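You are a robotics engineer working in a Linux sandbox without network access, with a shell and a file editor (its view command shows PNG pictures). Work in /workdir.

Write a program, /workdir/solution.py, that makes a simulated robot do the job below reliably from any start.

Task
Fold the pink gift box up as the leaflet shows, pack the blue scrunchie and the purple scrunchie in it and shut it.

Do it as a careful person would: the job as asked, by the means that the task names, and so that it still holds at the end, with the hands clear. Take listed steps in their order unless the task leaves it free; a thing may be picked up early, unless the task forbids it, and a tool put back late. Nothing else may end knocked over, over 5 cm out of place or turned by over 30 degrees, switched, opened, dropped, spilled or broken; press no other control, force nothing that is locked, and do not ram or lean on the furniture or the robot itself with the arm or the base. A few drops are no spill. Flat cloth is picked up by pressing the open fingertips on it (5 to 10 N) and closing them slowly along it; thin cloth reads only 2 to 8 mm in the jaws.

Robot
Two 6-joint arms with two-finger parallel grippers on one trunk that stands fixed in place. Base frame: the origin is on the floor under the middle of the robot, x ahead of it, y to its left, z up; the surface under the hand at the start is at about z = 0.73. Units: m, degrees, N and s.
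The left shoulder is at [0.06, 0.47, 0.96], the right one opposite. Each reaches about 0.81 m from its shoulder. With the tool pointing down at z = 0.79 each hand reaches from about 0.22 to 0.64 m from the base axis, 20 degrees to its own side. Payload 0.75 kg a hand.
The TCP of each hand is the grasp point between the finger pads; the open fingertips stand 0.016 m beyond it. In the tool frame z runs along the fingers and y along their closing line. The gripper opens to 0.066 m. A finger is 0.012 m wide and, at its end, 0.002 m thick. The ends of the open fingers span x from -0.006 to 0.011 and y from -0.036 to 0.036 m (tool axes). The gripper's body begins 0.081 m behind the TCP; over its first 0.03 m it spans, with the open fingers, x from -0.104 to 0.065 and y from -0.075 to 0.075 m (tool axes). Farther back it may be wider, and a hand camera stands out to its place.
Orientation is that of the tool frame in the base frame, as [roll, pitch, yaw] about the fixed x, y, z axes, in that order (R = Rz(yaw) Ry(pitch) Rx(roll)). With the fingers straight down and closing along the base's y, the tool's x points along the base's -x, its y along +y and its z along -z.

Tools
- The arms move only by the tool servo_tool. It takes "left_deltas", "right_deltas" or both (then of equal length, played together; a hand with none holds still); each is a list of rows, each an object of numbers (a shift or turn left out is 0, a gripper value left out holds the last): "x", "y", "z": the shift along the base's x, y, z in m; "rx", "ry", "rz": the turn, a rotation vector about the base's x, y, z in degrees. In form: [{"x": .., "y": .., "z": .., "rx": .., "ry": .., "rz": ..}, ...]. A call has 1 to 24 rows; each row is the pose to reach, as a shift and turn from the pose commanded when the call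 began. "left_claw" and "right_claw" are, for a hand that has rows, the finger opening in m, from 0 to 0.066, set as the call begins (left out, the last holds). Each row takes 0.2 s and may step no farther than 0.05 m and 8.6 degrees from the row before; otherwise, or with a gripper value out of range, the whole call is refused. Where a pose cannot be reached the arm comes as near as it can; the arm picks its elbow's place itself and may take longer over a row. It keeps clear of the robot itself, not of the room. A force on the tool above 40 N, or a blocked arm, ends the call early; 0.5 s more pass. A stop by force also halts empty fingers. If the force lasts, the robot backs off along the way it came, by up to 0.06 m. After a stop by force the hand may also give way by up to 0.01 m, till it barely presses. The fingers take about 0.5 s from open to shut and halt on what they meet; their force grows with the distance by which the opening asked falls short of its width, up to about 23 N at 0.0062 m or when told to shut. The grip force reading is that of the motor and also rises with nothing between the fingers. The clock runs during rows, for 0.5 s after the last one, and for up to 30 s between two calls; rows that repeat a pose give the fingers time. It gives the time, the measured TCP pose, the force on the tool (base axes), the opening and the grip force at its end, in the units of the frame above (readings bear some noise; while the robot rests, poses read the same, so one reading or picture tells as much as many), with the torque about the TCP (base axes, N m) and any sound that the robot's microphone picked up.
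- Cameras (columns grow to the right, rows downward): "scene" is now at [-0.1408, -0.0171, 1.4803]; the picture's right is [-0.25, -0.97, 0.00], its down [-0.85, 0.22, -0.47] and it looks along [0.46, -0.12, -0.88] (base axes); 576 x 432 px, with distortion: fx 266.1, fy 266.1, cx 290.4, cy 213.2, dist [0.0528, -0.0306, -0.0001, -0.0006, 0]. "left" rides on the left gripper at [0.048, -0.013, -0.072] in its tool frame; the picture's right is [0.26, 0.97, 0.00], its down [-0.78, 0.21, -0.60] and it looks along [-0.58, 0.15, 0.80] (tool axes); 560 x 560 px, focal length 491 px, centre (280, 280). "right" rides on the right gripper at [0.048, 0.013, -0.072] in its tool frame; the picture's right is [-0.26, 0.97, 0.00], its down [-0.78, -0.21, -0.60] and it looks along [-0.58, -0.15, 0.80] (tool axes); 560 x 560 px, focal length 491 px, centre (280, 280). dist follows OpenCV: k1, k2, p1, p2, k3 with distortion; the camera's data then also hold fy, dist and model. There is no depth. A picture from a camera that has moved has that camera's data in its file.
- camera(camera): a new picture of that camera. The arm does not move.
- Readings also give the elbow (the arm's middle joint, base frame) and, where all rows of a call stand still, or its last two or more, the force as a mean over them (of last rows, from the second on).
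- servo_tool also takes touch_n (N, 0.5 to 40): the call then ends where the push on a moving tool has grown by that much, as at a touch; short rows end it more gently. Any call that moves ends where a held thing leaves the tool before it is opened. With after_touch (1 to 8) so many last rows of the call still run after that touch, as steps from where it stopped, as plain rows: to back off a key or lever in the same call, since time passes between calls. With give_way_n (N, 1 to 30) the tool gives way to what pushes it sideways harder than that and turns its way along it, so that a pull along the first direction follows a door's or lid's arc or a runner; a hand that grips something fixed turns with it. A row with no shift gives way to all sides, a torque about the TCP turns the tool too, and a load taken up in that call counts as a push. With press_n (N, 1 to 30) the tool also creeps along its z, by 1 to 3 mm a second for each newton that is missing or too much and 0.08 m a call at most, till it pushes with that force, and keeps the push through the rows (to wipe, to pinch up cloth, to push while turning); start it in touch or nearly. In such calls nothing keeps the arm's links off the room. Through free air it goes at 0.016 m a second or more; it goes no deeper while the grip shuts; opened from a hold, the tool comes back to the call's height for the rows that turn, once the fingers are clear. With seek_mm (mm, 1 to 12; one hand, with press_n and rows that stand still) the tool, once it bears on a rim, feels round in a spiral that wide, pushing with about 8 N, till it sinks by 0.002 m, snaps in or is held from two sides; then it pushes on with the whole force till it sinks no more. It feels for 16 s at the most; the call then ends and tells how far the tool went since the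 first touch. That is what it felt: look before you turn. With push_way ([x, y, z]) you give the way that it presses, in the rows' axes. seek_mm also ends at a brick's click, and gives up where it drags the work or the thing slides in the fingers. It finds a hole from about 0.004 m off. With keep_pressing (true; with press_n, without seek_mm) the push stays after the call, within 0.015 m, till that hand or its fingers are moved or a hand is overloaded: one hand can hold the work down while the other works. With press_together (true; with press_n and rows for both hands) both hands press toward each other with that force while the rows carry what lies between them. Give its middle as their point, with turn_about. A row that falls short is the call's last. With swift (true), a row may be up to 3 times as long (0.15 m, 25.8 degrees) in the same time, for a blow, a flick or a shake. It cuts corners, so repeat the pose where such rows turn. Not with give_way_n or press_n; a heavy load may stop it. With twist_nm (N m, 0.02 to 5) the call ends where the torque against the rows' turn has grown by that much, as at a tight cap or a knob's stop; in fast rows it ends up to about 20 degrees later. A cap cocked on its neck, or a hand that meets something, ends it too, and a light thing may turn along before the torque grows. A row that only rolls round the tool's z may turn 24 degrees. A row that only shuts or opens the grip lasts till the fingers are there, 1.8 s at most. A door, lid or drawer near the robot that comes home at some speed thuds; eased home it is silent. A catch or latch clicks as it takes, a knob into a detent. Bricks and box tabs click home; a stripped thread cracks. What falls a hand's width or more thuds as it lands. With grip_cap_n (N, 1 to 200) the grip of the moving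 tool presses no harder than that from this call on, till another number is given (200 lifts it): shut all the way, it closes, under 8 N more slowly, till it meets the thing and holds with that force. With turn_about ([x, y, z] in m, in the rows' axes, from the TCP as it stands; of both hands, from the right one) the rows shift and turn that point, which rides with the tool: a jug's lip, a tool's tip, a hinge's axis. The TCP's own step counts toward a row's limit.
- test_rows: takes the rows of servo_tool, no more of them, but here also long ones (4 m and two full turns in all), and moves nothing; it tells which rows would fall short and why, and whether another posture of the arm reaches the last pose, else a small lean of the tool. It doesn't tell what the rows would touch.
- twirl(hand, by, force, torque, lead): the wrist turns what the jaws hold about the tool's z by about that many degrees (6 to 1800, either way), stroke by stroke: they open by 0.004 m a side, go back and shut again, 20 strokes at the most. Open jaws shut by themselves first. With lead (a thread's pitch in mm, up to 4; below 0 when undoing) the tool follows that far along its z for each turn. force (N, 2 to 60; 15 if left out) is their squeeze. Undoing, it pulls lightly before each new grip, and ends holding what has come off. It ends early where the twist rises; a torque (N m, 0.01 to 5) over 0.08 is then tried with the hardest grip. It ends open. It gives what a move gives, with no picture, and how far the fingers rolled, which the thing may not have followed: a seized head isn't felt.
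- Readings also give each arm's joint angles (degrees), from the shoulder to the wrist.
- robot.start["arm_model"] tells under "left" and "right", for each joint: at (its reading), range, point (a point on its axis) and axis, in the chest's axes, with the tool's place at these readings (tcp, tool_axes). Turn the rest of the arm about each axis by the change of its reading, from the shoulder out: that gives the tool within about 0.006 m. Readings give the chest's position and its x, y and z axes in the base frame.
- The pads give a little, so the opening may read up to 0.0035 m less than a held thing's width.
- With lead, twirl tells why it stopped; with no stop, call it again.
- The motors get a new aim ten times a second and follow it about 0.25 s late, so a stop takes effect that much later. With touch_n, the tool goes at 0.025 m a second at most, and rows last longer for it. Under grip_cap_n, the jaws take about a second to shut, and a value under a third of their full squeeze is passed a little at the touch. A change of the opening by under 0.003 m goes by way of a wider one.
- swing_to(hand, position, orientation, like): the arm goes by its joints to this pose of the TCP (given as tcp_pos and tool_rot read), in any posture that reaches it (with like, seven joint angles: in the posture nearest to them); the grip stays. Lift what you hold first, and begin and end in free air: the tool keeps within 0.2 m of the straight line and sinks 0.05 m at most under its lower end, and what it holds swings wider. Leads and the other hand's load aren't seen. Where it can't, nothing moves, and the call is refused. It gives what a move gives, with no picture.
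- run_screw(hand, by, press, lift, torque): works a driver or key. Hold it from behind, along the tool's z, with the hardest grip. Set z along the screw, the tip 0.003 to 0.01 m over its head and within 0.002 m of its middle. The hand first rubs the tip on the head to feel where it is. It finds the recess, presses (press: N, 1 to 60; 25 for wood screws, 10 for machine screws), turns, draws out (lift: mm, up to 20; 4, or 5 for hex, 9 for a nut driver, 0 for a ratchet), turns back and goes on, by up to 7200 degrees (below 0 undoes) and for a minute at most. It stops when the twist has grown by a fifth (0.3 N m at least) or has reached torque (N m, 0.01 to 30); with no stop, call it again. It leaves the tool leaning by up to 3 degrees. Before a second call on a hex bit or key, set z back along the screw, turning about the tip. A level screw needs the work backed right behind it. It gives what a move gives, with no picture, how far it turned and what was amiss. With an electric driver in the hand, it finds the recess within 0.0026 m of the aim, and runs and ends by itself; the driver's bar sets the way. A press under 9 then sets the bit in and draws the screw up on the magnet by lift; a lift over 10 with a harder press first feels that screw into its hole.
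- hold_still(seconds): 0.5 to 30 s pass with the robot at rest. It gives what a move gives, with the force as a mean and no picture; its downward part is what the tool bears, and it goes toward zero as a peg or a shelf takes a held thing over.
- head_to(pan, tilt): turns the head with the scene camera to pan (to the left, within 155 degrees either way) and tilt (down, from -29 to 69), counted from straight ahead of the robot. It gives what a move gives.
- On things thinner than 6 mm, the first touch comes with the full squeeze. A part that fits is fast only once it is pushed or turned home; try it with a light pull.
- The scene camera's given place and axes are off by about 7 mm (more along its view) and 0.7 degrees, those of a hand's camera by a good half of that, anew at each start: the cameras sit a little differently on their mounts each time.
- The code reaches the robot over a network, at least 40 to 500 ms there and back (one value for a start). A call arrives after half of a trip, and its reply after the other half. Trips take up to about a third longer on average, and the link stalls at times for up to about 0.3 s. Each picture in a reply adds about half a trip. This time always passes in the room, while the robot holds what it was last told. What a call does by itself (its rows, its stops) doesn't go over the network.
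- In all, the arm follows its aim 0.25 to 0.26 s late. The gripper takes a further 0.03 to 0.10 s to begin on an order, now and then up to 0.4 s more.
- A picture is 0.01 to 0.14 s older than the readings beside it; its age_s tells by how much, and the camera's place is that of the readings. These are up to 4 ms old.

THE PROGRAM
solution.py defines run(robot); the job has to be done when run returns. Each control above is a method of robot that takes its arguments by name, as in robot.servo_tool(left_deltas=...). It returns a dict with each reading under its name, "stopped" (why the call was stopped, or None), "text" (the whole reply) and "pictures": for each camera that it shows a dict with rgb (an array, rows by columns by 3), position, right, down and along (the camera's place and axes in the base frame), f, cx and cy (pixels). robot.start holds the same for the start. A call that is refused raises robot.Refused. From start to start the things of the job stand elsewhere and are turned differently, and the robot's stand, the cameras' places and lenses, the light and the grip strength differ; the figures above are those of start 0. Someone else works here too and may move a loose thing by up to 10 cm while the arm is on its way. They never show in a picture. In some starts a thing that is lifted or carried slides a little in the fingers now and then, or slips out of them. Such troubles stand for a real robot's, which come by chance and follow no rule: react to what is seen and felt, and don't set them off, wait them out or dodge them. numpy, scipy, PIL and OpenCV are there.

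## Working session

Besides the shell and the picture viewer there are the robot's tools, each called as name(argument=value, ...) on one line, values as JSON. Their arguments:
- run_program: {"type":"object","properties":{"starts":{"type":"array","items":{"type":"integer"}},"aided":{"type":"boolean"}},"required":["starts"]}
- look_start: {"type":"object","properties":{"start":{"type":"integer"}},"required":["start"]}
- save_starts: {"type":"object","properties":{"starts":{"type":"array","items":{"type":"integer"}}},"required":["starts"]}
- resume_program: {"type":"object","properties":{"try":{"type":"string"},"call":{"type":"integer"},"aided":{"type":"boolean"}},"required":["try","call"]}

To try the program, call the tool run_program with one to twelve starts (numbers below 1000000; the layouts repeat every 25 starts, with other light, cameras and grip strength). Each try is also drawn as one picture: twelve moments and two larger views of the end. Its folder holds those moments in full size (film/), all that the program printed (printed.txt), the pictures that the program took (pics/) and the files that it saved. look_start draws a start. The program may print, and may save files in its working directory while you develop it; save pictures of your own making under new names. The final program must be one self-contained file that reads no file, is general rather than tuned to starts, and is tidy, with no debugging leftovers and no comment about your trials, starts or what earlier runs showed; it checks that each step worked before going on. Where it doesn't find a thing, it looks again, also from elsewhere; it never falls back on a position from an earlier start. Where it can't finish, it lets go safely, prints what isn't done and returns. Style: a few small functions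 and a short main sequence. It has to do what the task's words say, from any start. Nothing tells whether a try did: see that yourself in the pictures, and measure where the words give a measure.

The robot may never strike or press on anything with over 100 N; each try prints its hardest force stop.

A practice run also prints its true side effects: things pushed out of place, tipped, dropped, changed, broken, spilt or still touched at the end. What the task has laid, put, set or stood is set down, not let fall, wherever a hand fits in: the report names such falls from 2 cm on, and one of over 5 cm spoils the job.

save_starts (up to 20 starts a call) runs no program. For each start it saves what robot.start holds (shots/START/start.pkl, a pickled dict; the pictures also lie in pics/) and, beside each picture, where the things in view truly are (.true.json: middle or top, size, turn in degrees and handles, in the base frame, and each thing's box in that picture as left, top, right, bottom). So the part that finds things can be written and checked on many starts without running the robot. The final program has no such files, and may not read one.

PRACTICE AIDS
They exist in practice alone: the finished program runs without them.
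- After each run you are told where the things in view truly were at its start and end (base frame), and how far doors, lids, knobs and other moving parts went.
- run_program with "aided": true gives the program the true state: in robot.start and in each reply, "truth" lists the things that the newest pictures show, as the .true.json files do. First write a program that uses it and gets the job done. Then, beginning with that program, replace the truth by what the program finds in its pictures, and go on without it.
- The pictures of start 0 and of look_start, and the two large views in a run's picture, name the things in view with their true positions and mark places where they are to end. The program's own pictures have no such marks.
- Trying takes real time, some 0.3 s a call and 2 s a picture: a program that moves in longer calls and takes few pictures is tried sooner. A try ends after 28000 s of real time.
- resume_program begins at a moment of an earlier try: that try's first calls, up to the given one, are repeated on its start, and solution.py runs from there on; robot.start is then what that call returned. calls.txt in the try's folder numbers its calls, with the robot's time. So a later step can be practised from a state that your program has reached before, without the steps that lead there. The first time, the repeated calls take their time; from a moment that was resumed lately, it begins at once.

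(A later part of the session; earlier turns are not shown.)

View /workdir/tmp/m.png

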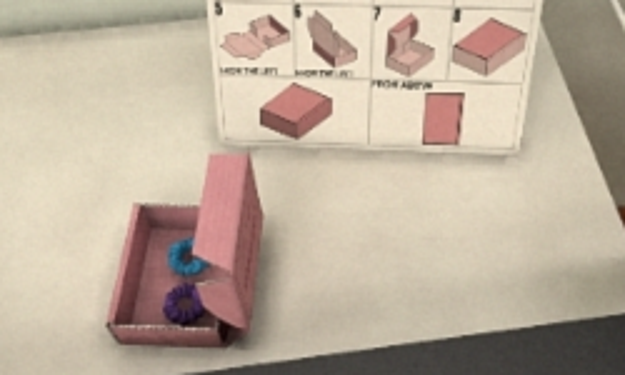

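run_program(starts=[3019,5019,5002,5004,5013,5015,5012,5020,5016,5022,5001,5024], aided=false)

```text
start 3019: the program ran to its end; ended at 1005 s after 590 calls; force stops 0; side effects: none; picture: runs/073_start3019/film.png
truly, at the start (base frame, m): pink gift box middle [0.343, 0.157, 0.731], turned -171.0 degrees; blue scrunchie middle [0.531, 0.397, 0.739], turned -154.0 degrees; pink gift box inside top [0.344, 0.155, 0.733], turned -171.0 degrees; purple scrunchie middle [0.393, -0.177, 0.739], turned -90.0 degrees; pink gift box right lid wing middle [0.271, -0.032, 0.731], turned to 0.0 degrees (shut 90.0, open 0.0); pink gift box lid middle [0.369, -0.013, 0.731], turned to -0.0 degrees (shut 90.0, open 0.0); pink gift box lid flap middle [0.381, -0.091, 0.731], turned to 0.0 degrees (shut 90.0, open 0.0); pink gift box right back ear middle [0.247, 0.053, 0.731], turned to 0.0 degrees (shut 90.0, open 0.0); pink gift box back wall middle [0.357, 0.069, 0.731], turned to -0.0 degrees (shut 90.0, open 0.0); pink gift box left lid wing middle [0.469, -0.001, 0.731], turned to 0.0 degrees (shut 90.0, open 0.0); pink gift box right side middle [0.233, 0.14, 0.731], turned to -0.0 degrees (shut 90.0, open 0.0); pink gift box inner wall middle [0.321, 0.299, 0.731], turned to -0.0 degrees (shut 90.0, open 0.0); pink gift box left front ear middle [0.439, 0.263, 0.731], turned to -0.0 degrees (shut 90.0, open 0.0); pink gift box wall top middle [0.326, 0.272, 0.731], turned to -0.0 degrees (shut 90.0, open 0.0); pink gift box left back ear middle [0.466, 0.086, 0.731], turned to 0.0 degrees (shut 90.0, open 0.0); pink gift box front wall middle [0.33, 0.245, 0.731], turned to -0.0 degrees (shut 90.0, open 0.0)
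truly, at the end (base frame, m): blue shorts middle [0.351, 0.671, 0.748], its own corners (two of the hem, then the upper outer ends) [[0.363, 0.788, 0.76], [0.352, 0.64, 0.731], [0.34, 0.714, 0.732], [0.403, 0.742, 0.766]], the middle of its top edge [0.397, 0.764, 0.732], 30% lying open; pink gift box wall top middle [0.381, 0.104, 0.781], turned to 78.5 degrees (shut 90.0, open 0.0); pink gift box front wall middle [0.381, 0.107, 0.756], turned to 89.5 degrees (shut 90.0, open 0.0); pink gift box inner wall middle [0.381, 0.1, 0.758], turned to 100.5 degrees (shut 90.0, open 0.0); pink gift box lid flap middle [0.381, 0.095, 0.756], turned to 85.2 degrees (shut 90.0, open 0.0); pink gift box right side middle [0.295, 0.042, 0.756], turned to 89.7 degrees (shut 90.0, open 0.0); pink gift box lid middle [0.382, 0.036, 0.778], turned to 94.5 degrees (shut 90.0, open 0.0); pink gift box back wall middle [0.383, -0.022, 0.756], turned to 87.6 degrees (shut 90.0, open 0.0); pink gift box left side middle [0.468, 0.044, 0.756], turned to 91.4 degrees (shut 90.0, open 0.0); pink gift box left lid wing middle [0.463, 0.039, 0.76], turned to 93.8 degrees (shut 90.0, open 0.0)
truly, parts that move: pink gift box right lid wing turns from 90 (shut) to 0 (open) degrees: 0 at the start, 0 to 172 on the way, 93.1 at the end; pink gift box lid turns from 90 (shut) to 0 (open) degrees: -0 at the start, -0.2 to 94.5 on the way, 94.5 at the end; pink gift box lid flap turns from 90 (shut) to 0 (open) degrees: 0 at the start, 0 to 137.9 on the way, 85.2 at the end; pink gift box right back ear turns from 90 (shut) to 0 (open) degrees: 0 at the start, -77.2 to 172 on the way, 89.7 at the end; pink gift box back wall turns from 90 (shut) to 0 (open) degrees: -0 at the start, -1 to 90.6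 on the way, 87.6 at the end; pink gift box left lid wing turns from 90 (shut) to 0 (open) degrees: 0 at the start, 0 to 172 on the way, 93.8 at the end; pink gift box right side turns from 90 (shut) to 0 (open) degrees: -0 at the start, -0 to 160.8 on the way, 89.7 at the end; pink gift box inner wall turns from 90 (shut) to 0 (open) degrees: -0 at the start, -0 to 152.5 on the way, 100.5 at the end

start 5019: the program ran to its end; ended at 1042 s after 584 calls; force stops 0; side effects: none; picture: runs/073_start5019/film.png
truly, at the start (base frame, m): pink gift box middle [0.343, 0.157, 0.731], turned -171.0 degrees; blue scrunchie middle [0.531, 0.397, 0.739], turned -154.0 degrees; pink gift box inside top [0.344, 0.155, 0.733], turned -171.0 degrees; purple scrunchie middle [0.393, -0.177, 0.739], turned -90.0 degrees; pink gift box right lid wing middle [0.271, -0.031, 0.731], turned to 0.0 degrees (shut 90.0, open 0.0); pink gift box right back ear middle [0.247, 0.053, 0.731], turned to 0.0 degrees (shut 90.0, open 0.0); pink gift box lid middle [0.369, -0.013, 0.731], turned to -0.0 degrees (shut 90.0, open 0.0); pink gift box back wall middle [0.357, 0.069, 0.731], turned to -0.0 degrees (shut 90.0, open 0.0); pink gift box left front ear middle [0.439, 0.263, 0.731], turned to -0.0 degrees (shut 90.0, open 0.0); pink gift box inner wall middle [0.321, 0.299, 0.731], turned to -0.0 degrees (shut 90.0, open 0.0); pink gift box wall top middle [0.326, 0.272, 0.731], turned to -0.0 degrees (shut 90.0, open 0.0); pink gift box front wall middle [0.33, 0.245, 0.731], turned to -0.0 degrees (shut 90.0, open 0.0); pink gift box lid flap middle [0.381, -0.091, 0.731], turned to 0.0 degrees (shut 90.0, open 0.0); pink gift box right side middle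 [0.233, 0.14, 0.731], turned to -0.0 degrees (shut 90.0, open 0.0); pink gift box left side middle [0.453, 0.174, 0.731], turned to -0.0 degrees (shut 90.0, open 0.0); pink gift box left lid wing middle [0.469, -0.001, 0.731], turned to 0.0 degrees (shut 90.0, open 0.0)
truly, at the end (base frame, m): pink gift box middle [0.376, 0.051, 0.731], turned -178.0 degrees; blue shorts middle [0.351, 0.671, 0.748], its own corners (two of the hem, then the upper outer ends) [[0.363, 0.788, 0.76], [0.351, 0.64, 0.731], [0.34, 0.714, 0.732], [0.403, 0.742, 0.766]], the middle of its top edge [0.397, 0.764, 0.732], 30% lying open; pink gift box wall top middle [0.374, 0.112, 0.781], turned to 77.8 degrees (shut 90.0, open 0.0); pink gift box right front ear middle [0.317, 0.11, 0.756], turned to 89.6 degrees (shut 90.0, open 0.0); pink gift box front wall middle [0.374, 0.115, 0.756], turned to 89.6 degrees (shut 90.0, open 0.0); pink gift box inner wall middle [0.374, 0.108, 0.758], turned to 101.2 degrees (shut 90.0, open 0.0); pink gift box lid flap middle [0.374, 0.104, 0.761], turned to 87.6 degrees (shut 90.0, open 0.0); pink gift box right side middle [0.289, 0.048, 0.756], turned to 89.9 degrees (shut 90.0, open 0.0); pink gift box right lid wing middle [0.295, 0.045, 0.763], turned to 94.2 degrees (shut 90.0, open 0.0); pink gift box lid middle [0.376, 0.044, 0.781], turned to 92.0 degrees (shut 90.0, open 0.0); pink gift box left lid wing middle [0.457, 0.05, 0.763], turned to 94.0 degrees (shut 90.0, open 0.0); pink gift box left side middle [0.462, 0.054, 0.756], turned to 91.4 degrees (shut 90.0, open 0.0); pink gift box back wall middle [0.378, -0.014, 0.756], turned to 87.5 degrees (shut 90.0, open 0.0)
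truly, parts that move: pink gift box right lid wing turns from 90 (shut) to 0 (open) degrees: 0 at the start, 0 to 172 on the way, 94.2 at the end; pink gift box right back ear turns from 90 (shut) to 0 (open) degrees: 0 at the start, -76.8 to 172 on the way, 90.6 at the end; pink gift box lid turns from 90 (shut) to 0 (open) degrees: -0 at the start, -0.1 to 92.6 on the way, 92 at the end; pink gift box back wall turns from 90 (shut) to 0 (open) degrees: -0 at the start, -1.1 to 90.6 on the way, 87.5 at the end; pink gift box left front ear turns from 90 (shut) to 0 (open) degrees: -0 at the start, -77.8 to 172 on the way, 89.6 at the end; pink gift box inner wall turns from 90 (shut) to 0 (open) degrees: -0 at the start, -0 to 155 on the way, 101.2 at the end; pink gift box wall top turns from 90 (shut) to 0 (open) degrees: -0 at the start, -0.4 to 79.3 on the way, 77.8 at the end; pink gift box front wall turns from 90 (shut) to 0 (open) degrees: -0 at the start, -0.2 to 90.6 on the way, 89.6 at the end

start 5002: the program ran to its end; ended at 1190 s after 597 calls; force stops 0; side effects: none; picture: runs/073_start5002/film.png
truly, at the start (base frame, m): pink gift box middle [0.457, -0.037, 0.731], turned 17.0 degrees; blue scrunchie middle [0.644, 0.208, 0.739], turned 123.0 degrees; pink gift box inside top [0.456, -0.035, 0.733], turned 17.0 degrees; purple scrunchie middle [0.59, -0.32, 0.739], turned -173.0 degrees; blue shorts middle [0.451, 0.521, 0.748], its own corners (two of the hem, then the upper outer ends) [[0.463, 0.638, 0.76], [0.451, 0.49, 0.731], [0.44, 0.564, 0.732], [0.503, 0.592, 0.766]], the middle of its top edge [0.497, 0.614, 0.732], 30% lying open
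truly, at the end (base frame, m): blue shorts middle [0.451, 0.521, 0.748], its own corners (two of the hem, then the upper outer ends) [[0.463, 0.638, 0.76], [0.451, 0.49, 0.731], [0.44, 0.564, 0.732], [0.503, 0.592, 0.766]], the middle of its top edge [0.497, 0.614, 0.732], 30% lying open; pink gift box wall top middle [0.39, -0.097, 0.781], turned to 79.2 degrees (shut 90.0, open 0.0); pink gift box inner wall middle [0.39, -0.093, 0.758], turned to 99.8 degrees (shut 90.0, open 0.0); pink gift box lid flap middle [0.39, -0.089, 0.759], turned to 86.5 degrees (shut 90.0, open 0.0); pink gift box left side middle [0.304, -0.036, 0.756], turned to 89.8 degrees (shut 90.0, open 0.0); pink gift box lid middle [0.391, -0.029, 0.78], turned to 93.3 degrees (shut 90.0, open 0.0); pink gift box back wall middle [0.391, 0.029, 0.756], turned to 87.6 degrees (shut 90.0, open 0.0); pink gift box right lid wing middle [0.471, -0.032, 0.762], turned to 95.0 degrees (shut 90.0, open 0.0); pink gift box right side middle [0.477, -0.037, 0.756], turned to 91.4 degrees (shut 90.0, open 0.0)
truly, parts that move: pink gift box lid flap turns from 90 (shut) to 0 (open) degrees: 0 at the start, 0 to 144.7 on the way, 86.5 at the end; pink gift box lid turns from 90 (shut) to 0 (open) degrees: -0 at the start, -0.1 to 93.3 on the way, 93.3 at the end; pink gift box left lid wing turns from 90 (shut) to 0 (open) degrees: 0 at the start, 0 to 172 on the way, 92.8 at the end; pink gift box right lid wing turns from 90 (shut) to 0 (open) degrees: 0 at the start, 0 to 172 on the way, 95 at the end; pink gift box back wall turns from 90 (shut) to 0 (open) degrees: -0 at the start, -1.1 to 90.7 on the way, 87.6 at the end; pink gift box left back ear turns from 90 (shut) to 0 (open) degrees: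 0 at the start, -76.4 to 172 on the way, 90.5 at the end; pink gift box left front ear turns from 90 (shut) to 0 (open) degrees: -0 at the start, -75.2 to 172 on the way, 89.6 at the end; pink gift box inner wall turns from 90 (shut) to 0 (open) degrees: -0 at the start, -0 to 152.8 on the way, 99.8 at the end

start 5004: the program ran to its end; ended at 1017 s after 618 calls; force stops 0; side effects: none; picture: runs/073_start5004/film.png
truly, at the start (base frame, m): pink gift box middle [0.296, -0.01, 0.731], turned 14.0 degrees; blue scrunchie middle [0.489, 0.249, 0.739], turned -138.0 degrees; pink gift box inside top [0.296, -0.008, 0.733], turned 14.0 degrees; purple scrunchie middle [0.503, -0.227, 0.739], turned 152.0 degrees; pink gift box right lid wing middle [0.351, 0.184, 0.731], turned to 0.0 degrees (shut 90.0, open 0.0); pink gift box right back ear middle [0.383, 0.103, 0.731], turned to 0.0 degrees (shut 90.0, open 0.0); pink gift box lid middle [0.254, 0.157, 0.731], turned to -0.0 degrees (shut 90.0, open 0.0); pink gift box back wall middle [0.275, 0.076, 0.731], turned to -0.0 degrees (shut 90.0, open 0.0); pink gift box right side middle [0.404, 0.017, 0.731], turned to -0.0 degrees (shut 90.0, open 0.0); pink gift box lid flap middle [0.235, 0.234, 0.731], turned to 0.0 degrees (shut 90.0, open 0.0); pink gift box inner wall middle [0.331, -0.15, 0.731], turned to -0.0 degrees (shut 90.0, open 0.0); pink gift box wall top middle [0.325, -0.123, 0.731], turned to -0.0 degrees (shut 90.0, open 0.0); pink gift box front wall middle [0.318, -0.096, 0.731], turned to -0.0 degrees (shut 90.0, open 0.0); pink gift box left front ear middle [0.21, -0.124, 0.731], turned to -0.0 degrees (shut 90.0, open 0.0); pink gift box right front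 ear middle [0.426, -0.07, 0.731], turned to -0.0 degrees (shut 90.0, open 0.0); leaflet middle [0.699, 0.03, 0.863], turned -92.0 degrees
truly, at the end (base frame, m): blue shorts middle [0.301, 0.571, 0.748], its own corners (two of the hem, then the upper outer ends) [[0.313, 0.688, 0.76], [0.301, 0.54, 0.731], [0.29, 0.614, 0.732], [0.353, 0.642, 0.766]], the middle of its top edge [0.347, 0.664, 0.732], 30% lying open; pink gift box wall top middle [0.368, -0.114, 0.781], turned to 80.7 degrees (shut 90.0, open 0.0); pink gift box front wall middle [0.368, -0.117, 0.756], turned to 89.5 degrees (shut 90.0, open 0.0); pink gift box inner wall middle [0.368, -0.11, 0.757], turned to 98.4 degrees (shut 90.0, open 0.0); pink gift box lid flap middle [0.368, -0.106, 0.758], turned to 86.3 degrees (shut 90.0, open 0.0); folded blue shorts middle [0.549, 0.573, 0.753], turned -89.0 degrees; folded blue shorts middle [0.538, 0.562, 0.737], turned -91.0 degrees; pink gift box left side middle [0.283, -0.051, 0.756], turned to 89.8 degrees (shut 90.0, open 0.0); pink gift box left lid wing middle [0.289, -0.046, 0.761], turned to 93.4 degrees (shut 90.0, open 0.0); pink gift box lid middle [0.37, -0.046, 0.779], turned to 93.5 degrees (shut 90.0, open 0.0); pink gift box right lid wing middle [0.45, -0.05, 0.761], turned to 93.5 degrees (shut 90.0, open 0.0); pink gift box right side middle [0.455, -0.055, 0.756], turned to 91.4 degrees (shut 90.0, open 0.0); pink gift box back wall middle [0.371, 0.012, 0.756], turned to 87.5 degrees (shut 90.0, open 0.0)
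truly, parts that move: pink gift box right lid wing turns from 90 (shut) to 0 (open) degrees: 0 at the start, 0 to 172 on the way, 93.5 at the end; pink gift box right back ear turns from 90 (shut) to 0 (open) degrees: 0 at the start, -77.5 to 172 on the way, 90 at the end; pink gift box lid turns from 90 (shut) to 0 (open) degrees: -0 at the start, -0.1 to 93.5 on the way, 93.5 at the end; pink gift box back wall turns from 90 (shut) to 0 (open) degrees: -0 at the start, -0.8 to 90.6 on the way, 87.5 at the end; pink gift box right side turns from 90 (shut) to 0 (open) degrees: -0 at the start, -0 to 160.9 on the way, 91.4 at the end; pink gift box lid flap turns from 90 (shut) to 0 (open) degrees: 0 at the start, 0 to 137.1 on the way, 86.3 at the end; pink gift box inner wall turns from 90 (shut) to 0 (open) degrees: -0 at the start, -0 to 150.5 on the way, 98.4 at the end; pink gift box wall top turns from 90 (shut) to 0 (open) degrees: -0 at the start, -0.2 to 83.4 on the way, 80.7 at the end

start 5013: the program ran to its end; ended at 1066 s after 584 calls; force stops 0; side effects: none; picture: runs/073_start5013/film.png
truly, at the start (base frame, m): pink gift box middle [0.374, -0.03, 0.731], turned 22.0 degrees; blue scrunchie middle [0.311, 0.307, 0.739], turned 152.0 degrees; pink gift box inside top [0.374, -0.028, 0.733], turned 22.0 degrees; purple scrunchie middle [0.299, -0.314, 0.739], turned 32.0 degrees; pink gift box back wall middle [0.341, 0.053, 0.731], turned to -0.0 degrees (shut 90.0, open 0.0); pink gift box lid middle [0.309, 0.13, 0.731], turned to -0.0 degrees (shut 90.0, open 0.0); pink gift box right lid wing middle [0.401, 0.17, 0.731], turned to 0.0 degrees (shut 90.0, open 0.0); pink gift box right back ear middle [0.444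, 0.094, 0.731], turned to 0.0 degrees (shut 90.0, open 0.0); pink gift box left lid wing middle [0.215, 0.095, 0.731], turned to 0.0 degrees (shut 90.0, open 0.0); pink gift box lid flap middle [0.279, 0.203, 0.731], turned to 0.0 degrees (shut 90.0, open 0.0); pink gift box left back ear middle [0.238, 0.01, 0.731], turned to 0.0 degrees (shut 90.0, open 0.0); pink gift box right side middle [0.477, 0.012, 0.731], turned to -0.0 degrees (shut 90.0, open 0.0); pink gift box left side middle [0.271, -0.072, 0.731], turned to -0.0 degrees (shut 90.0, open 0.0); pink gift box left front ear middle [0.305, -0.155, 0.731], turned to -0.0 degrees (shut 90.0, open 0.0); pink gift box front wall middle [0.408, -0.112, 0.731], turned to -0.0 degrees (shut 90.0, open 0.0); pink gift box wall top middle [0.418, -0.138, 0.731], turned to -0.0 degrees (shut 90.0, open 0.0)
truly, at the end (base frame, m): blue shorts middle [0.351, 0.521, 0.748], its own corners (two of the hem, then the upper outer ends) [[0.363, 0.638, 0.76], [0.351, 0.49, 0.731], [0.34, 0.564, 0.732], [0.403, 0.592, 0.766]], the middle of its top edge [0.397, 0.614, 0.732], 30% lying open; pink gift box wall top middle [0.384, -0.102, 0.781], turned to 79.2 degrees (shut 90.0, open 0.0); pink gift box inner wall middle [0.384, -0.098, 0.758], turned to 99.8 degrees (shut 90.0, open 0.0); pink gift box lid flap middle [0.384, -0.093, 0.76], turned to 86.9 degrees (shut 90.0, open 0.0); folded blue shorts middle [0.599, 0.523, 0.753], turned -89.0 degrees; folded blue shorts middle [0.588, 0.512, 0.737], turned -91.0 degrees; pink gift box left side middle [0.298, -0.04, 0.756], turned to 89.7 degrees (shut 90.0, open 0.0); pink gift box left lid wing middle [0.303, -0.036, 0.762], turned to 92.5 degrees (shut 90.0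, open 0.0); pink gift box lid middle [0.384, -0.034, 0.78], turned to 92.8 degrees (shut 90.0, open 0.0); pink gift box back wall middle [0.384, 0.025, 0.756], turned to 87.5 degrees (shut 90.0, open 0.0); pink gift box right lid wing middle [0.465, -0.037, 0.762], turned to 94.1 degrees (shut 90.0, open 0.0); pink gift box right side middle [0.47, -0.041, 0.756], turned to 91.4 degrees (shut 90.0, open 0.0)
truly, parts that move: pink gift box back wall turns from 90 (shut) to 0 (open) degrees: -0 at the start, -0.7 to 90.7 on the way, 87.5 at the end; pink gift box lid turns from 90 (shut) to 0 (open) degrees: -0 at the start, -0.2 to 92.9 on the way, 92.8 at the end; pink gift box right lid wing turns from 90 (shut) to 0 (open) degrees: 0 at the start, 0 to 172 on the way, 94.1 at the end; pink gift box right back ear turns from 90 (shut) to 0 (open) degrees: 0 at the start, -76.9 to 172 on the way, 89.9 at the end; pink gift box left lid wing turns from 90 (shut) to 0 (open) degrees: 0 at the start, 0 to 172 on the way, 92.5 at the end; pink gift box lid flap turns from 90 (shut) to 0 (open) degrees: 0 at the start, 0 to 142.2 on the way, 86.9 at the end; pink gift box left back ear turns from 90 (shut) to 0 (open) degrees: 0 at the start, -76.9 to 172 on the way, 90 at the end; pink gift box right side turns from 90 (shut) to 0 (open) degrees: -0 at the start, -0 to 160.6 on the way, 91.4 at the end

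start 5015: the program ran to its end; ended at 1017 s after 593 calls; force stops 0; side effects: none; picture: runs/073_start5015/film.png
truly, at the start (base frame, m): pink gift box middle [0.456, 0.099, 0.731], turned 14.0 degrees; blue scrunchie middle [0.621, 0.323, 0.739], turned 111.0 degrees; pink gift box inside top [0.455, 0.101, 0.733], turned 14.0 degrees; purple scrunchie middle [0.595, -0.165, 0.739], turned 66.0 degrees; pink gift box left back ear middle [0.327, 0.158, 0.731], turned to 0.0 degrees (shut 90.0, open 0.0); pink gift box back wall middle [0.434, 0.186, 0.731], turned to -0.0 degrees (shut 90.0, open 0.0); pink gift box left lid wing middle [0.316, 0.245, 0.731], turned to 0.0 degrees (shut 90.0, open 0.0); pink gift box lid middle [0.414, 0.267, 0.731], turned to -0.0 degrees (shut 90.0, open 0.0); pink gift box left side middle [0.348, 0.073, 0.731], turned to -0.0 degrees (shut 90.0, open 0.0); pink gift box lid flap middle [0.395, 0.343, 0.731], turned to 0.0 degrees (shut 90.0, open 0.0); pink gift box right lid wing middle [0.511, 0.294, 0.731], turned to 0.0 degrees (shut 90.0, open 0.0); pink gift box right back ear middle [0.542, 0.212, 0.731], turned to 0.0 degrees (shut 90.0, open 0.0); pink gift box right side middle [0.564, 0.126, 0.731], turned to -0.0 degrees (shut 90.0, open 0.0); pink gift box left front ear middle [0.37, -0.015, 0.731], turned to -0.0 degrees (shut 90.0, open 0.0); pink gift box front wall middle [0.477, 0.013, 0.731], turned to -0.0 degrees (shut 90.0, open 0.0); pink gift box wall top middle [0.484, -0.014, 0.731], turned to -0.0 degrees (shut 90.0, open 0.0)
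truly, at the end (base frame, m): blue shorts middle [0.401, 0.571, 0.748], its own corners (two of the hem, then the upper outer ends) [[0.413, 0.688, 0.76], [0.401, 0.54, 0.731], [0.39, 0.614, 0.732], [0.453, 0.642, 0.766]], the middle of its top edge [0.447, 0.664, 0.732], 30% lying open; pink gift box wall top middle [0.375, -0.107, 0.781], turned to 79.7 degrees (shut 90.0, open 0.0); pink gift box inner wall middle [0.375, -0.103, 0.758], turned to 99.3 degrees (shut 90.0, open 0.0); pink gift box lid flap middle [0.375, -0.099, 0.762], turned to 88.0 degrees (shut 90.0, open 0.0); pink gift box left side middle [0.29, -0.045, 0.756], turned to 89.8 degrees (shut 90.0, open 0.0); pink gift box left lid wing middle [0.295, -0.041, 0.763], turned to 92.7 degrees (shut 90.0, open 0.0); pink gift box lid middle [0.376, -0.039, 0.781], turned to 91.6 degrees (shut 90.0, open 0.0); pink gift box right lid wing middle [0.457, -0.044, 0.763], turned to 93.5 degrees (shut 90.0, open 0.0); folded blue shorts middle [0.649, 0.573, 0.753], turned -89.0 degrees; folded blue shorts middle [0.638, 0.562, 0.737], turned -91.0 degrees
truly, parts that move: pink gift box left back ear turns from 90 (shut) to 0 (open) degrees: 0 at the start, -77.8 to 172 on the way, 90.4 at the end; pink gift box back wall turns from 90 (shut) to 0 (open) degrees: -0 at the start, -1 to 90.6 on the way, 87.4 at the end; pink gift box left lid wing turns from 90 (shut) to 0 (open) degrees: 0 at the start, 0 to 172 on the way, 92.7 at the end; pink gift box lid turns from 90 (shut) to 0 (open) degrees: -0 at the start, -0.2 to 92.6 on the way, 91.6 at the end; pink gift box left side turns from 90 (shut) to 0 (open) degrees: -0 at the start, -0 to 160.9 on the way, 89.8 at the end; pink gift box lid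 flap turns from 90 (shut) to 0 (open) degrees: 0 at the start, 0 to 144.8 on the way, 88 at the end; pink gift box right lid wing turns from 90 (shut) to 0 (open) degrees: 0 at the start, 0 to 172 on the way, 93.5 at the end; pink gift box right back ear turns from 90 (shut) to 0 (open) degrees: 0 at the start, -78.8 to 172 on the way, 91 at the end

start 5012: the program ran to its end; ended at 976 s after 583 calls; force stops 0; side effects: none; picture: runs/073_start5012/film.png
truly, at the start (base frame, m): pink gift box middle [0.372, 0.119, 0.731], turned 168.0 degrees; blue scrunchie middle [0.441, 0.359, 0.739], turned -101.0 degrees; pink gift box inside top [0.372, 0.117, 0.733], turned 168.0 degrees; purple scrunchie middle [0.367, -0.211, 0.739], turned 59.0 degrees; pink gift box inner wall middle [0.401, 0.26, 0.731], turned to -0.0 degrees (shut 90.0, open 0.0); pink gift box wall top middle [0.396, 0.233, 0.731], turned to -0.0 degrees (shut 90.0, open 0.0); pink gift box front wall middle [0.39, 0.206, 0.731], turned to -0.0 degrees (shut 90.0, open 0.0); pink gift box right front ear middle [0.282, 0.229, 0.731], turned to -0.0 degrees (shut 90.0, open 0.0); pink gift box left front ear middle [0.499, 0.184, 0.731], turned to -0.0 degrees (shut 90.0, open 0.0); pink gift box right lid wing middle [0.239, -0.033, 0.731], turned to 0.0 degrees (shut 90.0, open 0.0); pink gift box lid middle [0.337, -0.05, 0.731], turned to -0.0 degrees (shut 90.0, open 0.0); pink gift box lid flap middle [0.322, -0.127, 0.731], turned to 0.0 degrees (shut 90.0, open 0.0); pink gift box back wall middle [0.354, 0.032, 0.731], turned to -0.0 degrees (shut 90.0, open 0.0); pink gift box right back ear middle [0.246, 0.055, 0.731], turned to 0.0 degrees (shut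 90.0, open 0.0); pink gift box right side middle [0.263, 0.141, 0.731], turned to -0.0 degrees (shut 90.0, open 0.0); pink gift box left side middle [0.481, 0.096, 0.731], turned to -0.0 degrees (shut 90.0, open 0.0)
truly, at the end (base frame, m): pink gift box middle [0.372, 0.043, 0.731], turned 177.0 degrees; blue shorts middle [0.301, 0.621, 0.748], its own corners (two of the hem, then the upper outer ends) [[0.313, 0.738, 0.76], [0.302, 0.59, 0.731], [0.29, 0.664, 0.732], [0.353, 0.692, 0.766]], the middle of its top edge [0.347, 0.714, 0.732], 30% lying open; pink gift box wall top middle [0.375, 0.104, 0.781], turned to 79.7 degrees (shut 90.0, open 0.0); pink gift box right front ear middle [0.318, 0.107, 0.756], turned to 89.6 degrees (shut 90.0, open 0.0); pink gift box front wall middle [0.375, 0.108, 0.756], turned to 89.5 degrees (shut 90.0, open 0.0); pink gift box inner wall middle [0.375, 0.101, 0.758], turned to 99.3 degrees (shut 90.0, open 0.0); pink gift box lid flap middle [0.375, 0.096, 0.761], turned to 87.4 degrees (shut 90.0, open 0.0); folded blue shorts middle [0.55, 0.623, 0.753], turned -89.0 degrees; folded blue shorts middle [0.538, 0.612, 0.737], turned -91.0 degrees; pink gift box right side middle [0.285, 0.048, 0.756], turned to 89.8 degrees (shut 90.0, open 0.0); pink gift box right lid wing middle [0.291, 0.043, 0.763], turned to 93.3 degrees (shut 90.0, open 0.0); pink gift box lid middle [0.372, 0.036, 0.781], turned to 92.2 degrees (shut 90.0, open 0.0); pink gift box back wall middle [0.369, -0.022, 0.756], turned to 87.5 degrees (shut 90.0, open 0.0); pink gift box left lid wing middle [0.453, 0.035, 0.763], turned to 93.4 degrees (shut 90.0, open 0.0); pink gift box left side middle [0.458, 0.039, 0.756], turned to 91.4 degrees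 (shut 90.0, open 0.0)
truly, parts that move: pink gift box inner wall turns from 90 (shut) to 0 (open) degrees: -0 at the start, -0 to 154.8 on the way, 99.3 at the end; pink gift box wall top turns from 90 (shut) to 0 (open) degrees: -0 at the start, -0.1 to 83 on the way, 79.7 at the end; pink gift box front wall turns from 90 (shut) to 0 (open) degrees: -0 at the start, -0.2 to 90.6 on the way, 89.5 at the end; pink gift box right front ear turns from 90 (shut) to 0 (open) degrees: -0 at the start, -73.4 to 172 on the way, 89.6 at the end; pink gift box left front ear turns from 90 (shut) to 0 (open) degrees: -0 at the start, -75.7 to 172 on the way, 89.6 at the end; pink gift box right lid wing turns from 90 (shut) to 0 (open) degrees: 0 at the start, 0 to 172 on the way, 93.3 at the end; pink gift box lid turns from 90 (shut) to 0 (open) degrees: -0 at the start, -0.1 to 92.7 on the way, 92.2 at the end; pink gift box lid flap turns from 90 (shut) to 0 (open) degrees: 0 at the start, 0 to 148.8 on the way, 87.4 at the end

start 5020: the program ran to its end; ended at 1126 s after 579 calls; force stops 0; side effects: none; picture: runs/073_start5020/film.png
truly, at the start (base frame, m): pink gift box middle [0.395, 0.099, 0.731], turned -176.0 degrees; blue scrunchie middle [0.39, 0.346, 0.739], turned -11.0 degrees; pink gift box inside top [0.395, 0.097, 0.733], turned -176.0 degrees; purple scrunchie middle [0.333, -0.274, 0.739], turned 178.0 degrees; pink gift box right lid wing middle [0.307, -0.082, 0.731], turned to 0.0 degrees (shut 90.0, open 0.0); pink gift box right back ear middle [0.29, 0.004, 0.731], turned to 0.0 degrees (shut 90.0, open 0.0); pink gift box lid middle [0.407, -0.073, 0.731], turned to -0.0 degrees (shut 90.0, open 0.0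); pink gift box back wall middle [0.401, 0.011, 0.731], turned to -0.0 degrees (shut 90.0, open 0.0); pink gift box right side middle [0.284, 0.092, 0.731], turned to -0.0 degrees (shut 90.0, open 0.0); pink gift box lid flap middle [0.412, -0.152, 0.731], turned to 0.0 degrees (shut 90.0, open 0.0); pink gift box wall top middle [0.387, 0.215, 0.731], turned to -0.0 degrees (shut 90.0, open 0.0); pink gift box left lid wing middle [0.507, -0.069, 0.731], turned to 0.0 degrees (shut 90.0, open 0.0); pink gift box front wall middle [0.389, 0.188, 0.731], turned to -0.0 degrees (shut 90.0, open 0.0); pink gift box right front ear middle [0.278, 0.181, 0.731], turned to -0.0 degrees (shut 90.0, open 0.0); pink gift box inner wall middle [0.386, 0.243, 0.731], turned to -0.0 degrees (shut 90.0, open 0.0); pink gift box left back ear middle [0.512, 0.018, 0.731], turned to 0.0 degrees (shut 90.0, open 0.0)
truly, at the end (base frame, m): blue shorts middle [0.351, 0.621, 0.748], its own corners (two of the hem, then the upper outer ends) [[0.363, 0.738, 0.76], [0.352, 0.59, 0.731], [0.34, 0.664, 0.732], [0.403, 0.692, 0.766]], the middle of its top edge [0.397, 0.714, 0.732], 30% lying open; pink gift box wall top middle [0.367, 0.105, 0.781], turned to 81.7 degrees (shut 90.0, open 0.0); pink gift box front wall middle [0.367, 0.108, 0.756], turned to 89.5 degrees (shut 90.0, open 0.0); pink gift box inner wall middle [0.367, 0.101, 0.757], turned to 97.4 degrees (shut 90.0, open 0.0); pink gift box lid flap middle [0.367, 0.097, 0.762], turned to 87.8 degrees (shut 90.0, open 0.0); pink gift box right side middle [0.28, 0.044, 0.756], turned to 90.0 degrees (shut 90.0, open 0.0); pink gift box right lid wing middle [0.286, 0.04, 0.763], turned to 94.3 degrees (shut 90.0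, open 0.0); pink gift box lid middle [0.367, 0.037, 0.781], turned to 91.8 degrees (shut 90.0, open 0.0); folded blue shorts middle [0.6, 0.623, 0.753], turned -89.0 degrees; folded blue shorts middle [0.588, 0.612, 0.737], turned -91.0 degrees; pink gift box left lid wing middle [0.447, 0.04, 0.763], turned to 94.3 degrees (shut 90.0, open 0.0); pink gift box back wall middle [0.367, -0.021, 0.756], turned to 87.5 degrees (shut 90.0, open 0.0); pink gift box left side middle [0.452, 0.044, 0.756], turned to 91.4 degrees (shut 90.0, open 0.0)
truly, parts that move: pink gift box right lid wing turns from 90 (shut) to 0 (open) degrees: 0 at the start, 0 to 172 on the way, 94.3 at the end; pink gift box right back ear turns from 90 (shut) to 0 (open) degrees: 0 at the start, -78 to 172 on the way, 91 at the end; pink gift box lid turns from 90 (shut) to 0 (open) degrees: -0 at the start, -0.1 to 92.6 on the way, 91.8 at the end; pink gift box back wall turns from 90 (shut) to 0 (open) degrees: -0 at the start, -1.2 to 90.7 on the way, 87.5 at the end; pink gift box right side turns from 90 (shut) to 0 (open) degrees: -0 at the start, -0 to 161 on the way, 90 at the end; pink gift box lid flap turns from 90 (shut) to 0 (open) degrees: 0 at the start, 0 to 143.1 on the way, 87.8 at the end; pink gift box wall top turns from 90 (shut) to 0 (open) degrees: -0 at the start, -0.2 to 83.5 on the way, 81.7 at the end; pink gift box left lid wing turns from 90 (shut) to 0 (open) degrees: 0 at the start, 0 to 172 on the way, 94.3 at the end

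start 5016: the program ran to its end; ended at 1033 s after 598 calls; force stops 0; side effects: none; picture: runs/073_start5016/film.png
truly, at the start (base frame, m): pink gift box middle [0.317, -0.016, 0.731], turned 3.0 degrees; blue scrunchie middle [0.571, 0.28, 0.739], turned 56.0 degrees; pink gift box inside top [0.317, -0.014, 0.733], turned 3.0 degrees; purple scrunchie middle [0.31, -0.243, 0.739], turned 134.0 degrees; pink gift box right lid wing middle [0.408, 0.164, 0.731], turned to 0.0 degrees (shut 90.0, open 0.0); pink gift box lid middle [0.308, 0.156, 0.731], turned to -0.0 degrees (shut 90.0, open 0.0); pink gift box right back ear middle [0.423, 0.078, 0.731], turned to 0.0 degrees (shut 90.0, open 0.0); pink gift box back wall middle [0.312, 0.073, 0.731], turned to -0.0 degrees (shut 90.0, open 0.0); pink gift box lid flap middle [0.304, 0.235, 0.731], turned to 0.0 degrees (shut 90.0, open 0.0); pink gift box front wall middle [0.321, -0.104, 0.731], turned to -0.0 degrees (shut 90.0, open 0.0); pink gift box wall top middle [0.322, -0.132, 0.731], turned to -0.0 degrees (shut 90.0, open 0.0); pink gift box inner wall middle [0.324, -0.16, 0.731], turned to -0.0 degrees (shut 90.0, open 0.0); pink gift box right side middle [0.428, -0.01, 0.731], turned to -0.0 degrees (shut 90.0, open 0.0); pink gift box right front ear middle [0.432, -0.1, 0.731], turned to -0.0 degrees (shut 90.0, open 0.0); pink gift box left front ear middle [0.21, -0.111, 0.731], turned to -0.0 degrees (shut 90.0, open 0.0); pink gift box left side middle [0.206, -0.021, 0.731], turned to -0.0 degrees (shut 90.0, open 0.0)
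truly, at the end (base frame, m): blue shorts middle [0.301, 0.571, 0.748], its own corners (two of the hem, then the upper outer ends) [[0.313, 0.688, 0.76], [0.301, 0.54, 0.731], [0.29, 0.614, 0.732], [0.353, 0.642, 0.766]], the middle of its top edge [0.347, 0.664, 0.732], 30% lying open; pink gift box wall top middle [0.368, -0.108, 0.781], turned to 79.9 degrees (shut 90.0, open 0.0); pink gift box front wall middle [0.368, -0.112, 0.756], turned to 89.5 degrees (shut 90.0, open 0.0); pink gift box inner wall middle [0.369, -0.104, 0.758], turned to 99.1 degrees (shut 90.0, open 0.0); pink gift box lid flap middle [0.369, -0.1, 0.761], turned to 87.4 degrees (shut 90.0, open 0.0); folded blue shorts middle [0.549, 0.573, 0.753], turned -89.0 degrees; folded blue shorts middle [0.538, 0.562, 0.737], turned -91.0 degrees; pink gift box left side middle [0.284, -0.045, 0.756], turned to 89.8 degrees (shut 90.0, open 0.0); pink gift box left lid wing middle [0.289, -0.041, 0.763], turned to 92.7 degrees (shut 90.0, open 0.0); pink gift box lid middle [0.37, -0.04, 0.781], turned to 92.2 degrees (shut 90.0, open 0.0); pink gift box right lid wing middle [0.451, -0.045, 0.763], turned to 94.1 degrees (shut 90.0, open 0.0); pink gift box right side middle [0.456, -0.05, 0.756], turned to 91.4 degrees (shut 90.0, open 0.0); pink gift box back wall middle [0.372, 0.018, 0.756], turned to 87.5 degrees (shut 90.0, open 0.0)
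truly, parts that move: pink gift box right lid wing turns from 90 (shut) to 0 (open) degrees: 0 at the start, 0 to 172 on the way, 94.1 at the end; pink gift box lid turns from 90 (shut) to 0 (open) degrees: -0 at the start, -0.1 to 92.6 on the way, 92.2 at the end; pink gift box right back ear turns from 90 (shut) to 0 (open) degrees: 0 at the start, -76.8 to 171.9 on the way, 91.2 at the end; pink gift box back wall turns from 90 (shut) to 0 (open) degrees: -0 at the start, -0.9 to 90.6 on the way, 87.5 at the end; pink gift box lid flap turns from 90 (shut) to 0 (open) degrees: 0 at the start, 0 to 143.5 on the way, 87.4 at the end; pink gift box front wall turns from 90 (shut) to 0 (open) degrees: -0 at the start, -0.2 to 90.7 on the way, 89.5 at the end; pink gift box wall top turns from 90 (shut) to 0 (open) degrees: -0 at the start, -0.2 to 86.8 on the way, 79.9 at the end; pink gift box inner wall turns from 90 (shut) to 0 (open) degrees: -0 at the start, -0 to 152.3 on the way, 99.1 at the end

start 5022: the program ran to its end; ended at 996 s after 557 calls; force stops 0; side effects: none; picture: runs/073_start5022/film.png
truly, at the start (base frame, m): pink gift box middle [0.405, 0.018, 0.731], turned -19.0 degrees; blue scrunchie middle [0.388, 0.351, 0.739], turned -100.0 degrees; pink gift box inside top [0.406, 0.02, 0.733], turned -19.0 degrees; purple scrunchie middle [0.43, -0.276, 0.739], turned -45.0 degrees; pink gift box inner wall middle [0.359, -0.118, 0.731], turned to -0.0 degrees (shut 90.0, open 0.0); pink gift box wall top middle [0.368, -0.092, 0.731], turned to -0.0 degrees (shut 90.0, open 0.0); pink gift box front wall middle [0.377, -0.066, 0.731], turned to -0.0 degrees (shut 90.0, open 0.0); pink gift box right front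 ear middle [0.482, -0.103, 0.731], turned to -0.0 degrees (shut 90.0, open 0.0); pink gift box right side middle [0.51, -0.017, 0.731], turned to -0.0 degrees (shut 90.0, open 0.0); pink gift box left front ear middle [0.271, -0.032, 0.731], turned to -0.0 degrees (shut 90.0, open 0.0); pink gift box left back ear middle [0.328, 0.137, 0.731], turned to 0.0 degrees (shut 90.0, open 0.0); pink gift box left side middle [0.3, 0.054, 0.731], turned to -0.0 degrees (shut 90.0, open 0.0); pink gift box left lid wing middle [0.366, 0.216, 0.731], turned to 0.0 degrees (shut 90.0, open 0.0); pink gift box back wall middle [0.433, 0.102, 0.731], turned to -0.0 degrees (shut 90.0, open 0.0); pink gift box right back ear middle [0.538, 0.066, 0.731], turned to 0.0 degrees (shut 90.0, open 0.0); pink gift box lid middle [0.46, 0.181, 0.731], turned to -0.0 degrees (shut 90.0, open 0.0)
truly, at the end (base frame, m): blue shorts middle [0.401, 0.621, 0.748], its own corners (two of the hem, then the upper outer ends) [[0.413, 0.738, 0.76], [0.402, 0.59, 0.731], [0.39, 0.664, 0.732], [0.453, 0.692, 0.766]], the middle of its top edge [0.447, 0.714, 0.732], 30% lying open; pink gift box wall top middle [0.368, -0.106, 0.781], turned to 79.8 degrees (shut 90.0, open 0.0); pink gift box front wall middle [0.368, -0.11, 0.756], turned to 89.5 degrees (shut 90.0, open 0.0); pink gift box inner wall middle [0.368, -0.103, 0.758], turned to 99.2 degrees (shut 90.0, open 0.0); pink gift box lid flap middle [0.368, -0.098, 0.763], turned to 88.1 degrees (shut 90.0, open 0.0); pink gift box left side middle [0.282, -0.044, 0.756], turned to 89.9 degrees (shut 90.0, open 0.0); pink gift box left lid wing middle [0.288, -0.04, 0.764], turned to 93.8 degrees (shut 90.0, open 0.0); pink gift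 box lid middle [0.369, -0.038, 0.782], turned to 91.5 degrees (shut 90.0, open 0.0); pink gift box right lid wing middle [0.45, -0.043, 0.764], turned to 94.4 degrees (shut 90.0, open 0.0); pink gift box right side middle [0.455, -0.047, 0.756], turned to 91.3 degrees (shut 90.0, open 0.0); pink gift box back wall middle [0.37, 0.02, 0.756], turned to 87.4 degrees (shut 90.0, open 0.0)
truly, parts that move: pink gift box inner wall turns from 90 (shut) to 0 (open) degrees: -0 at the start, -0 to 153.3 on the way, 99.2 at the end; pink gift box wall top turns from 90 (shut) to 0 (open) degrees: -0 at the start, -0.1 to 82.9 on the way, 79.8 at the end; pink gift box front wall turns from 90 (shut) to 0 (open) degrees: -0 at the start, -0.2 to 90.6 on the way, 89.5 at the end; pink gift box right front ear turns from 90 (shut) to 0 (open) degrees: -0 at the start, -77.3 to 172 on the way, 89.6 at the end; pink gift box right side turns from 90 (shut) to 0 (open) degrees: -0 at the start, -0 to 160.7 on the way, 91.3 at the end; pink gift box left front ear turns from 90 (shut) to 0 (open) degrees: -0 at the start, -73.9 to 172 on the way, 89.6 at the end; pink gift box left back ear turns from 90 (shut) to 0 (open) degrees: 0 at the start, -77.5 to 172 on the way, 90.7 at the end; pink gift box left side turns from 90 (shut) to 0 (open) degrees: -0 at the start, -0 to 160.8 on the way, 89.9 at the end

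start 5001: the program ran to its end; ended at 1047 s after 597 calls; force stops 0; side effects: none; picture: runs/073_start5001/film.png
truly, at the start (base frame, m): pink gift box middle [0.421, 0.004, 0.731], turned 46.0 degrees; blue scrunchie middle [0.608, 0.21, 0.739], turned -83.0 degrees; pink gift box inside top [0.42, 0.005, 0.733], turned 46.0 degrees; purple scrunchie middle [0.291, -0.216, 0.739], turned 47.0 degrees; pink gift box right lid wing middle [0.366, 0.198, 0.731], turned to 0.0 degrees (shut 90.0, open 0.0); pink gift box right back ear middle [0.436, 0.145, 0.731], turned to 0.0 degrees (shut 90.0, open 0.0); pink gift box right side middle [0.499, 0.083, 0.731], turned to -0.0 degrees (shut 90.0, open 0.0); pink gift box lid middle [0.298, 0.124, 0.731], turned to -0.0 degrees (shut 90.0, open 0.0); pink gift box back wall middle [0.358, 0.066, 0.731], turned to -0.0 degrees (shut 90.0, open 0.0); pink gift box lid flap middle [0.242, 0.179, 0.731], turned to -0.0 degrees (shut 90.0, open 0.0); pink gift box left side middle [0.344, -0.076, 0.731], turned to -0.0 degrees (shut 90.0, open 0.0); pink gift box left front ear middle [0.408, -0.138, 0.731], turned to -0.0 degrees (shut 90.0, open 0.0); pink gift box left back ear middle [0.281, -0.014, 0.731], turned to 0.0 degrees (shut 90.0, open 0.0); pink gift box right front ear middle [0.563, 0.02, 0.731], turned to -0.0 degrees (shut 90.0, open 0.0); pink gift box front wall middle [0.485, -0.058, 0.731], turned to -0.0 degrees (shut 90.0, open 0.0); pink gift box wall top middle [0.505, -0.078, 0.731], turned to -0.0 degrees (shut 90.0, open 0.0)
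truly, at the end (base frame, m): blue shorts middle [0.351, 0.571, 0.748], its own corners (two of the hem, then the upper outer ends) [[0.363, 0.688, 0.76], [0.351, 0.54, 0.731], [0.34, 0.614, 0.732], [0.403, 0.642, 0.766]], the middle of its top edge [0.397, 0.664, 0.732], 30% lying open; pink gift box wall top middle [0.371, -0.111, 0.781], turned to 78.6 degrees (shut 90.0, open 0.0); pink gift box inner wall middle [0.371, -0.107, 0.758], turned to 100.4 degrees (shut 90.0, open 0.0); pink gift box lid flap middle [0.371, -0.103, 0.759], turned to 86.7 degrees (shut 90.0, open 0.0); pink gift box left side middle [0.285, -0.048, 0.756], turned to 89.7 degrees (shut 90.0, open 0.0); pink gift box left lid wing middle [0.291, -0.044, 0.762], turned to 94.2 degrees (shut 90.0, open 0.0); pink gift box lid middle [0.372, -0.043, 0.78], turned to 93.0 degrees (shut 90.0, open 0.0); folded blue shorts middle [0.599, 0.573, 0.753], turned -89.0 degrees; folded blue shorts middle [0.588, 0.562, 0.737], turned -91.0 degrees; pink gift box right lid wing middle [0.453, -0.047, 0.762], turned to 93.5 degrees (shut 90.0, open 0.0); pink gift box right side middle [0.458, -0.052, 0.756], turned to 91.4 degrees (shut 90.0, open 0.0)
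truly, parts that move: pink gift box right lid wing turns from 90 (shut) to 0 (open) degrees: 0 at the start, 0 to 172 on the way, 93.5 at the end; pink gift box right back ear turns from 90 (shut) to 0 (open) degrees: 0 at the start, -78 to 172 on the way, 89.8 at the end; pink gift box right side turns from 90 (shut) to 0 (open) degrees: -0 at the start, -0 to 161 on the way, 91.4 at the end; pink gift box lid turns from 90 (shut) to 0 (open) degrees: -0 at the start, -0.2 to 93.1 on the way, 93 at the end; pink gift box back wall turns from 90 (shut) to 0 (open) degrees: -0 at the start, -1 to 90.6 on the way, 87.5 at the end; pink gift box lid flap turns from 90 (shut) to 0 (open) degrees: -0 at the start, -0 to 143.7 on the way, 86.7 at the end; pink gift box left side turns from 90 (shut) to 0 (open) degrees: -0 at the start, -0 to 160.2 on the way, 89.7 at the end; pink gift box left front ear turns from 90 (shut) to 0 (open) degrees: -0 at the start, -74.8 to 172 on the way, 89.6 at the end

start 5024: the program ran to its end; ended at 988 s after 597 calls; force stops 0; side effects: none; picture: runs/073_start5024/film.png
truly, at the start (base frame, m): pink gift box middle [0.398, 0.094, 0.731], turned -172.0 degrees; blue scrunchie middle [0.393, 0.399, 0.739], turned -21.0 degrees; pink gift box inside top [0.399, 0.092, 0.733], turned -172.0 degrees; purple scrunchie middle [0.378, -0.23, 0.739], turned -110.0 degrees; pink gift box right back ear middle [0.301, -0.009, 0.731], turned to 0.0 degrees (shut 90.0, open 0.0); pink gift box right lid wing middle [0.324, -0.094, 0.731], turned to 0.0 degrees (shut 90.0, open 0.0); pink gift box back wall middle [0.411, 0.006, 0.731], turned to -0.0 degrees (shut 90.0, open 0.0); pink gift box lid middle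 [0.423, -0.076, 0.731], turned to -0.0 degrees (shut 90.0, open 0.0); pink gift box right side middle [0.288, 0.078, 0.731], turned to -0.0 degrees (shut 90.0, open 0.0); pink gift box lid flap middle [0.434, -0.155, 0.731], turned to 0.0 degrees (shut 90.0, open 0.0); pink gift box inner wall middle [0.378, 0.237, 0.731], turned to -0.0 degrees (shut 90.0, open 0.0); pink gift box wall top middle [0.382, 0.21, 0.731], turned to -0.0 degrees (shut 90.0, open 0.0); pink gift box left lid wing middle [0.523, -0.065, 0.731], turned to 0.0 degrees (shut 90.0, open 0.0); pink gift box front wall middle [0.386, 0.182, 0.731], turned to -0.0 degrees (shut 90.0, open 0.0); pink gift box left back ear middle [0.521, 0.023, 0.731], turned to 0.0 degrees (shut 90.0, open 0.0); pink gift box left front ear middle [0.495, 0.199, 0.731], turned to -0.0 degrees (shut 90.0, open 0.0)
truly, at the end (base frame, m): blue shorts middle [0.351, 0.621, 0.748], its own corners (two of the hem, then the upper outer ends) [[0.363, 0.738, 0.76], [0.352, 0.59, 0.731], [0.34, 0.664, 0.732], [0.403, 0.692, 0.766]], the middle of its top edge [0.397, 0.714, 0.732], 30% lying open; pink gift box wall top middle [0.369, 0.114, 0.781], turned to 79.7 degrees (shut 90.0, open 0.0); pink gift box front wall middle [0.369, 0.117, 0.756], turned to 89.5 degrees (shut 90.0, open 0.0); pink gift box inner wall middle [0.369, 0.11, 0.758], turned to 99.3 degrees (shut 90.0, open 0.0); pink gift box lid flap middle [0.369, 0.105, 0.759], turned to 86.4 degrees (shut 90.0, open 0.0); pink gift box right side middle [0.284, 0.05, 0.756], turned to 89.8 degrees (shut 90.0, open 0.0); pink gift box lid middle [0.371, 0.046, 0.78], turned to 93.3 degrees (shut 90.0, open 0.0); pink gift box left lid wing middle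 [0.452, 0.051, 0.761], turned to 93.2 degrees (shut 90.0, open 0.0); pink gift box left side middle [0.457, 0.055, 0.756], turned to 91.4 degrees (shut 90.0, open 0.0); folded blue shorts middle [0.6, 0.623, 0.753], turned -89.0 degrees; folded blue shorts middle [0.588, 0.612, 0.737], turned -91.0 degrees
truly, parts that move: pink gift box right back ear turns from 90 (shut) to 0 (open) degrees: 0 at the start, -76.7 to 172 on the way, 90.7 at the end; pink gift box right lid wing turns from 90 (shut) to 0 (open) degrees: 0 at the start, 0 to 172 on the way, 93.3 at the end; pink gift box back wall turns from 90 (shut) to 0 (open) degrees: -0 at the start, -0.5 to 90.6 on the way, 87.6 at the end; pink gift box lid turns from 90 (shut) to 0 (open) degrees: -0 at the start, -0.1 to 93.3 on the way, 93.3 at the end; pink gift box right side turns from 90 (shut) to 0 (open) degrees: -0 at the start, -0 to 160.7 on the way, 89.8 at the end; pink gift box lid flap turns from 90 (shut) to 0 (open) degrees: 0 at the start, 0 to 138.2 on the way, 86.4 at the end; pink gift box inner wall turns from 90 (shut) to 0 (open) degrees: -0 at the start, -0 to 152.6 on the way, 99.3 at the end; pink gift box wall top turns from 90 (shut) to 0 (open) degrees: -0 at the start, -0.2 to 82.3 on the way, 79.7 at the end
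```

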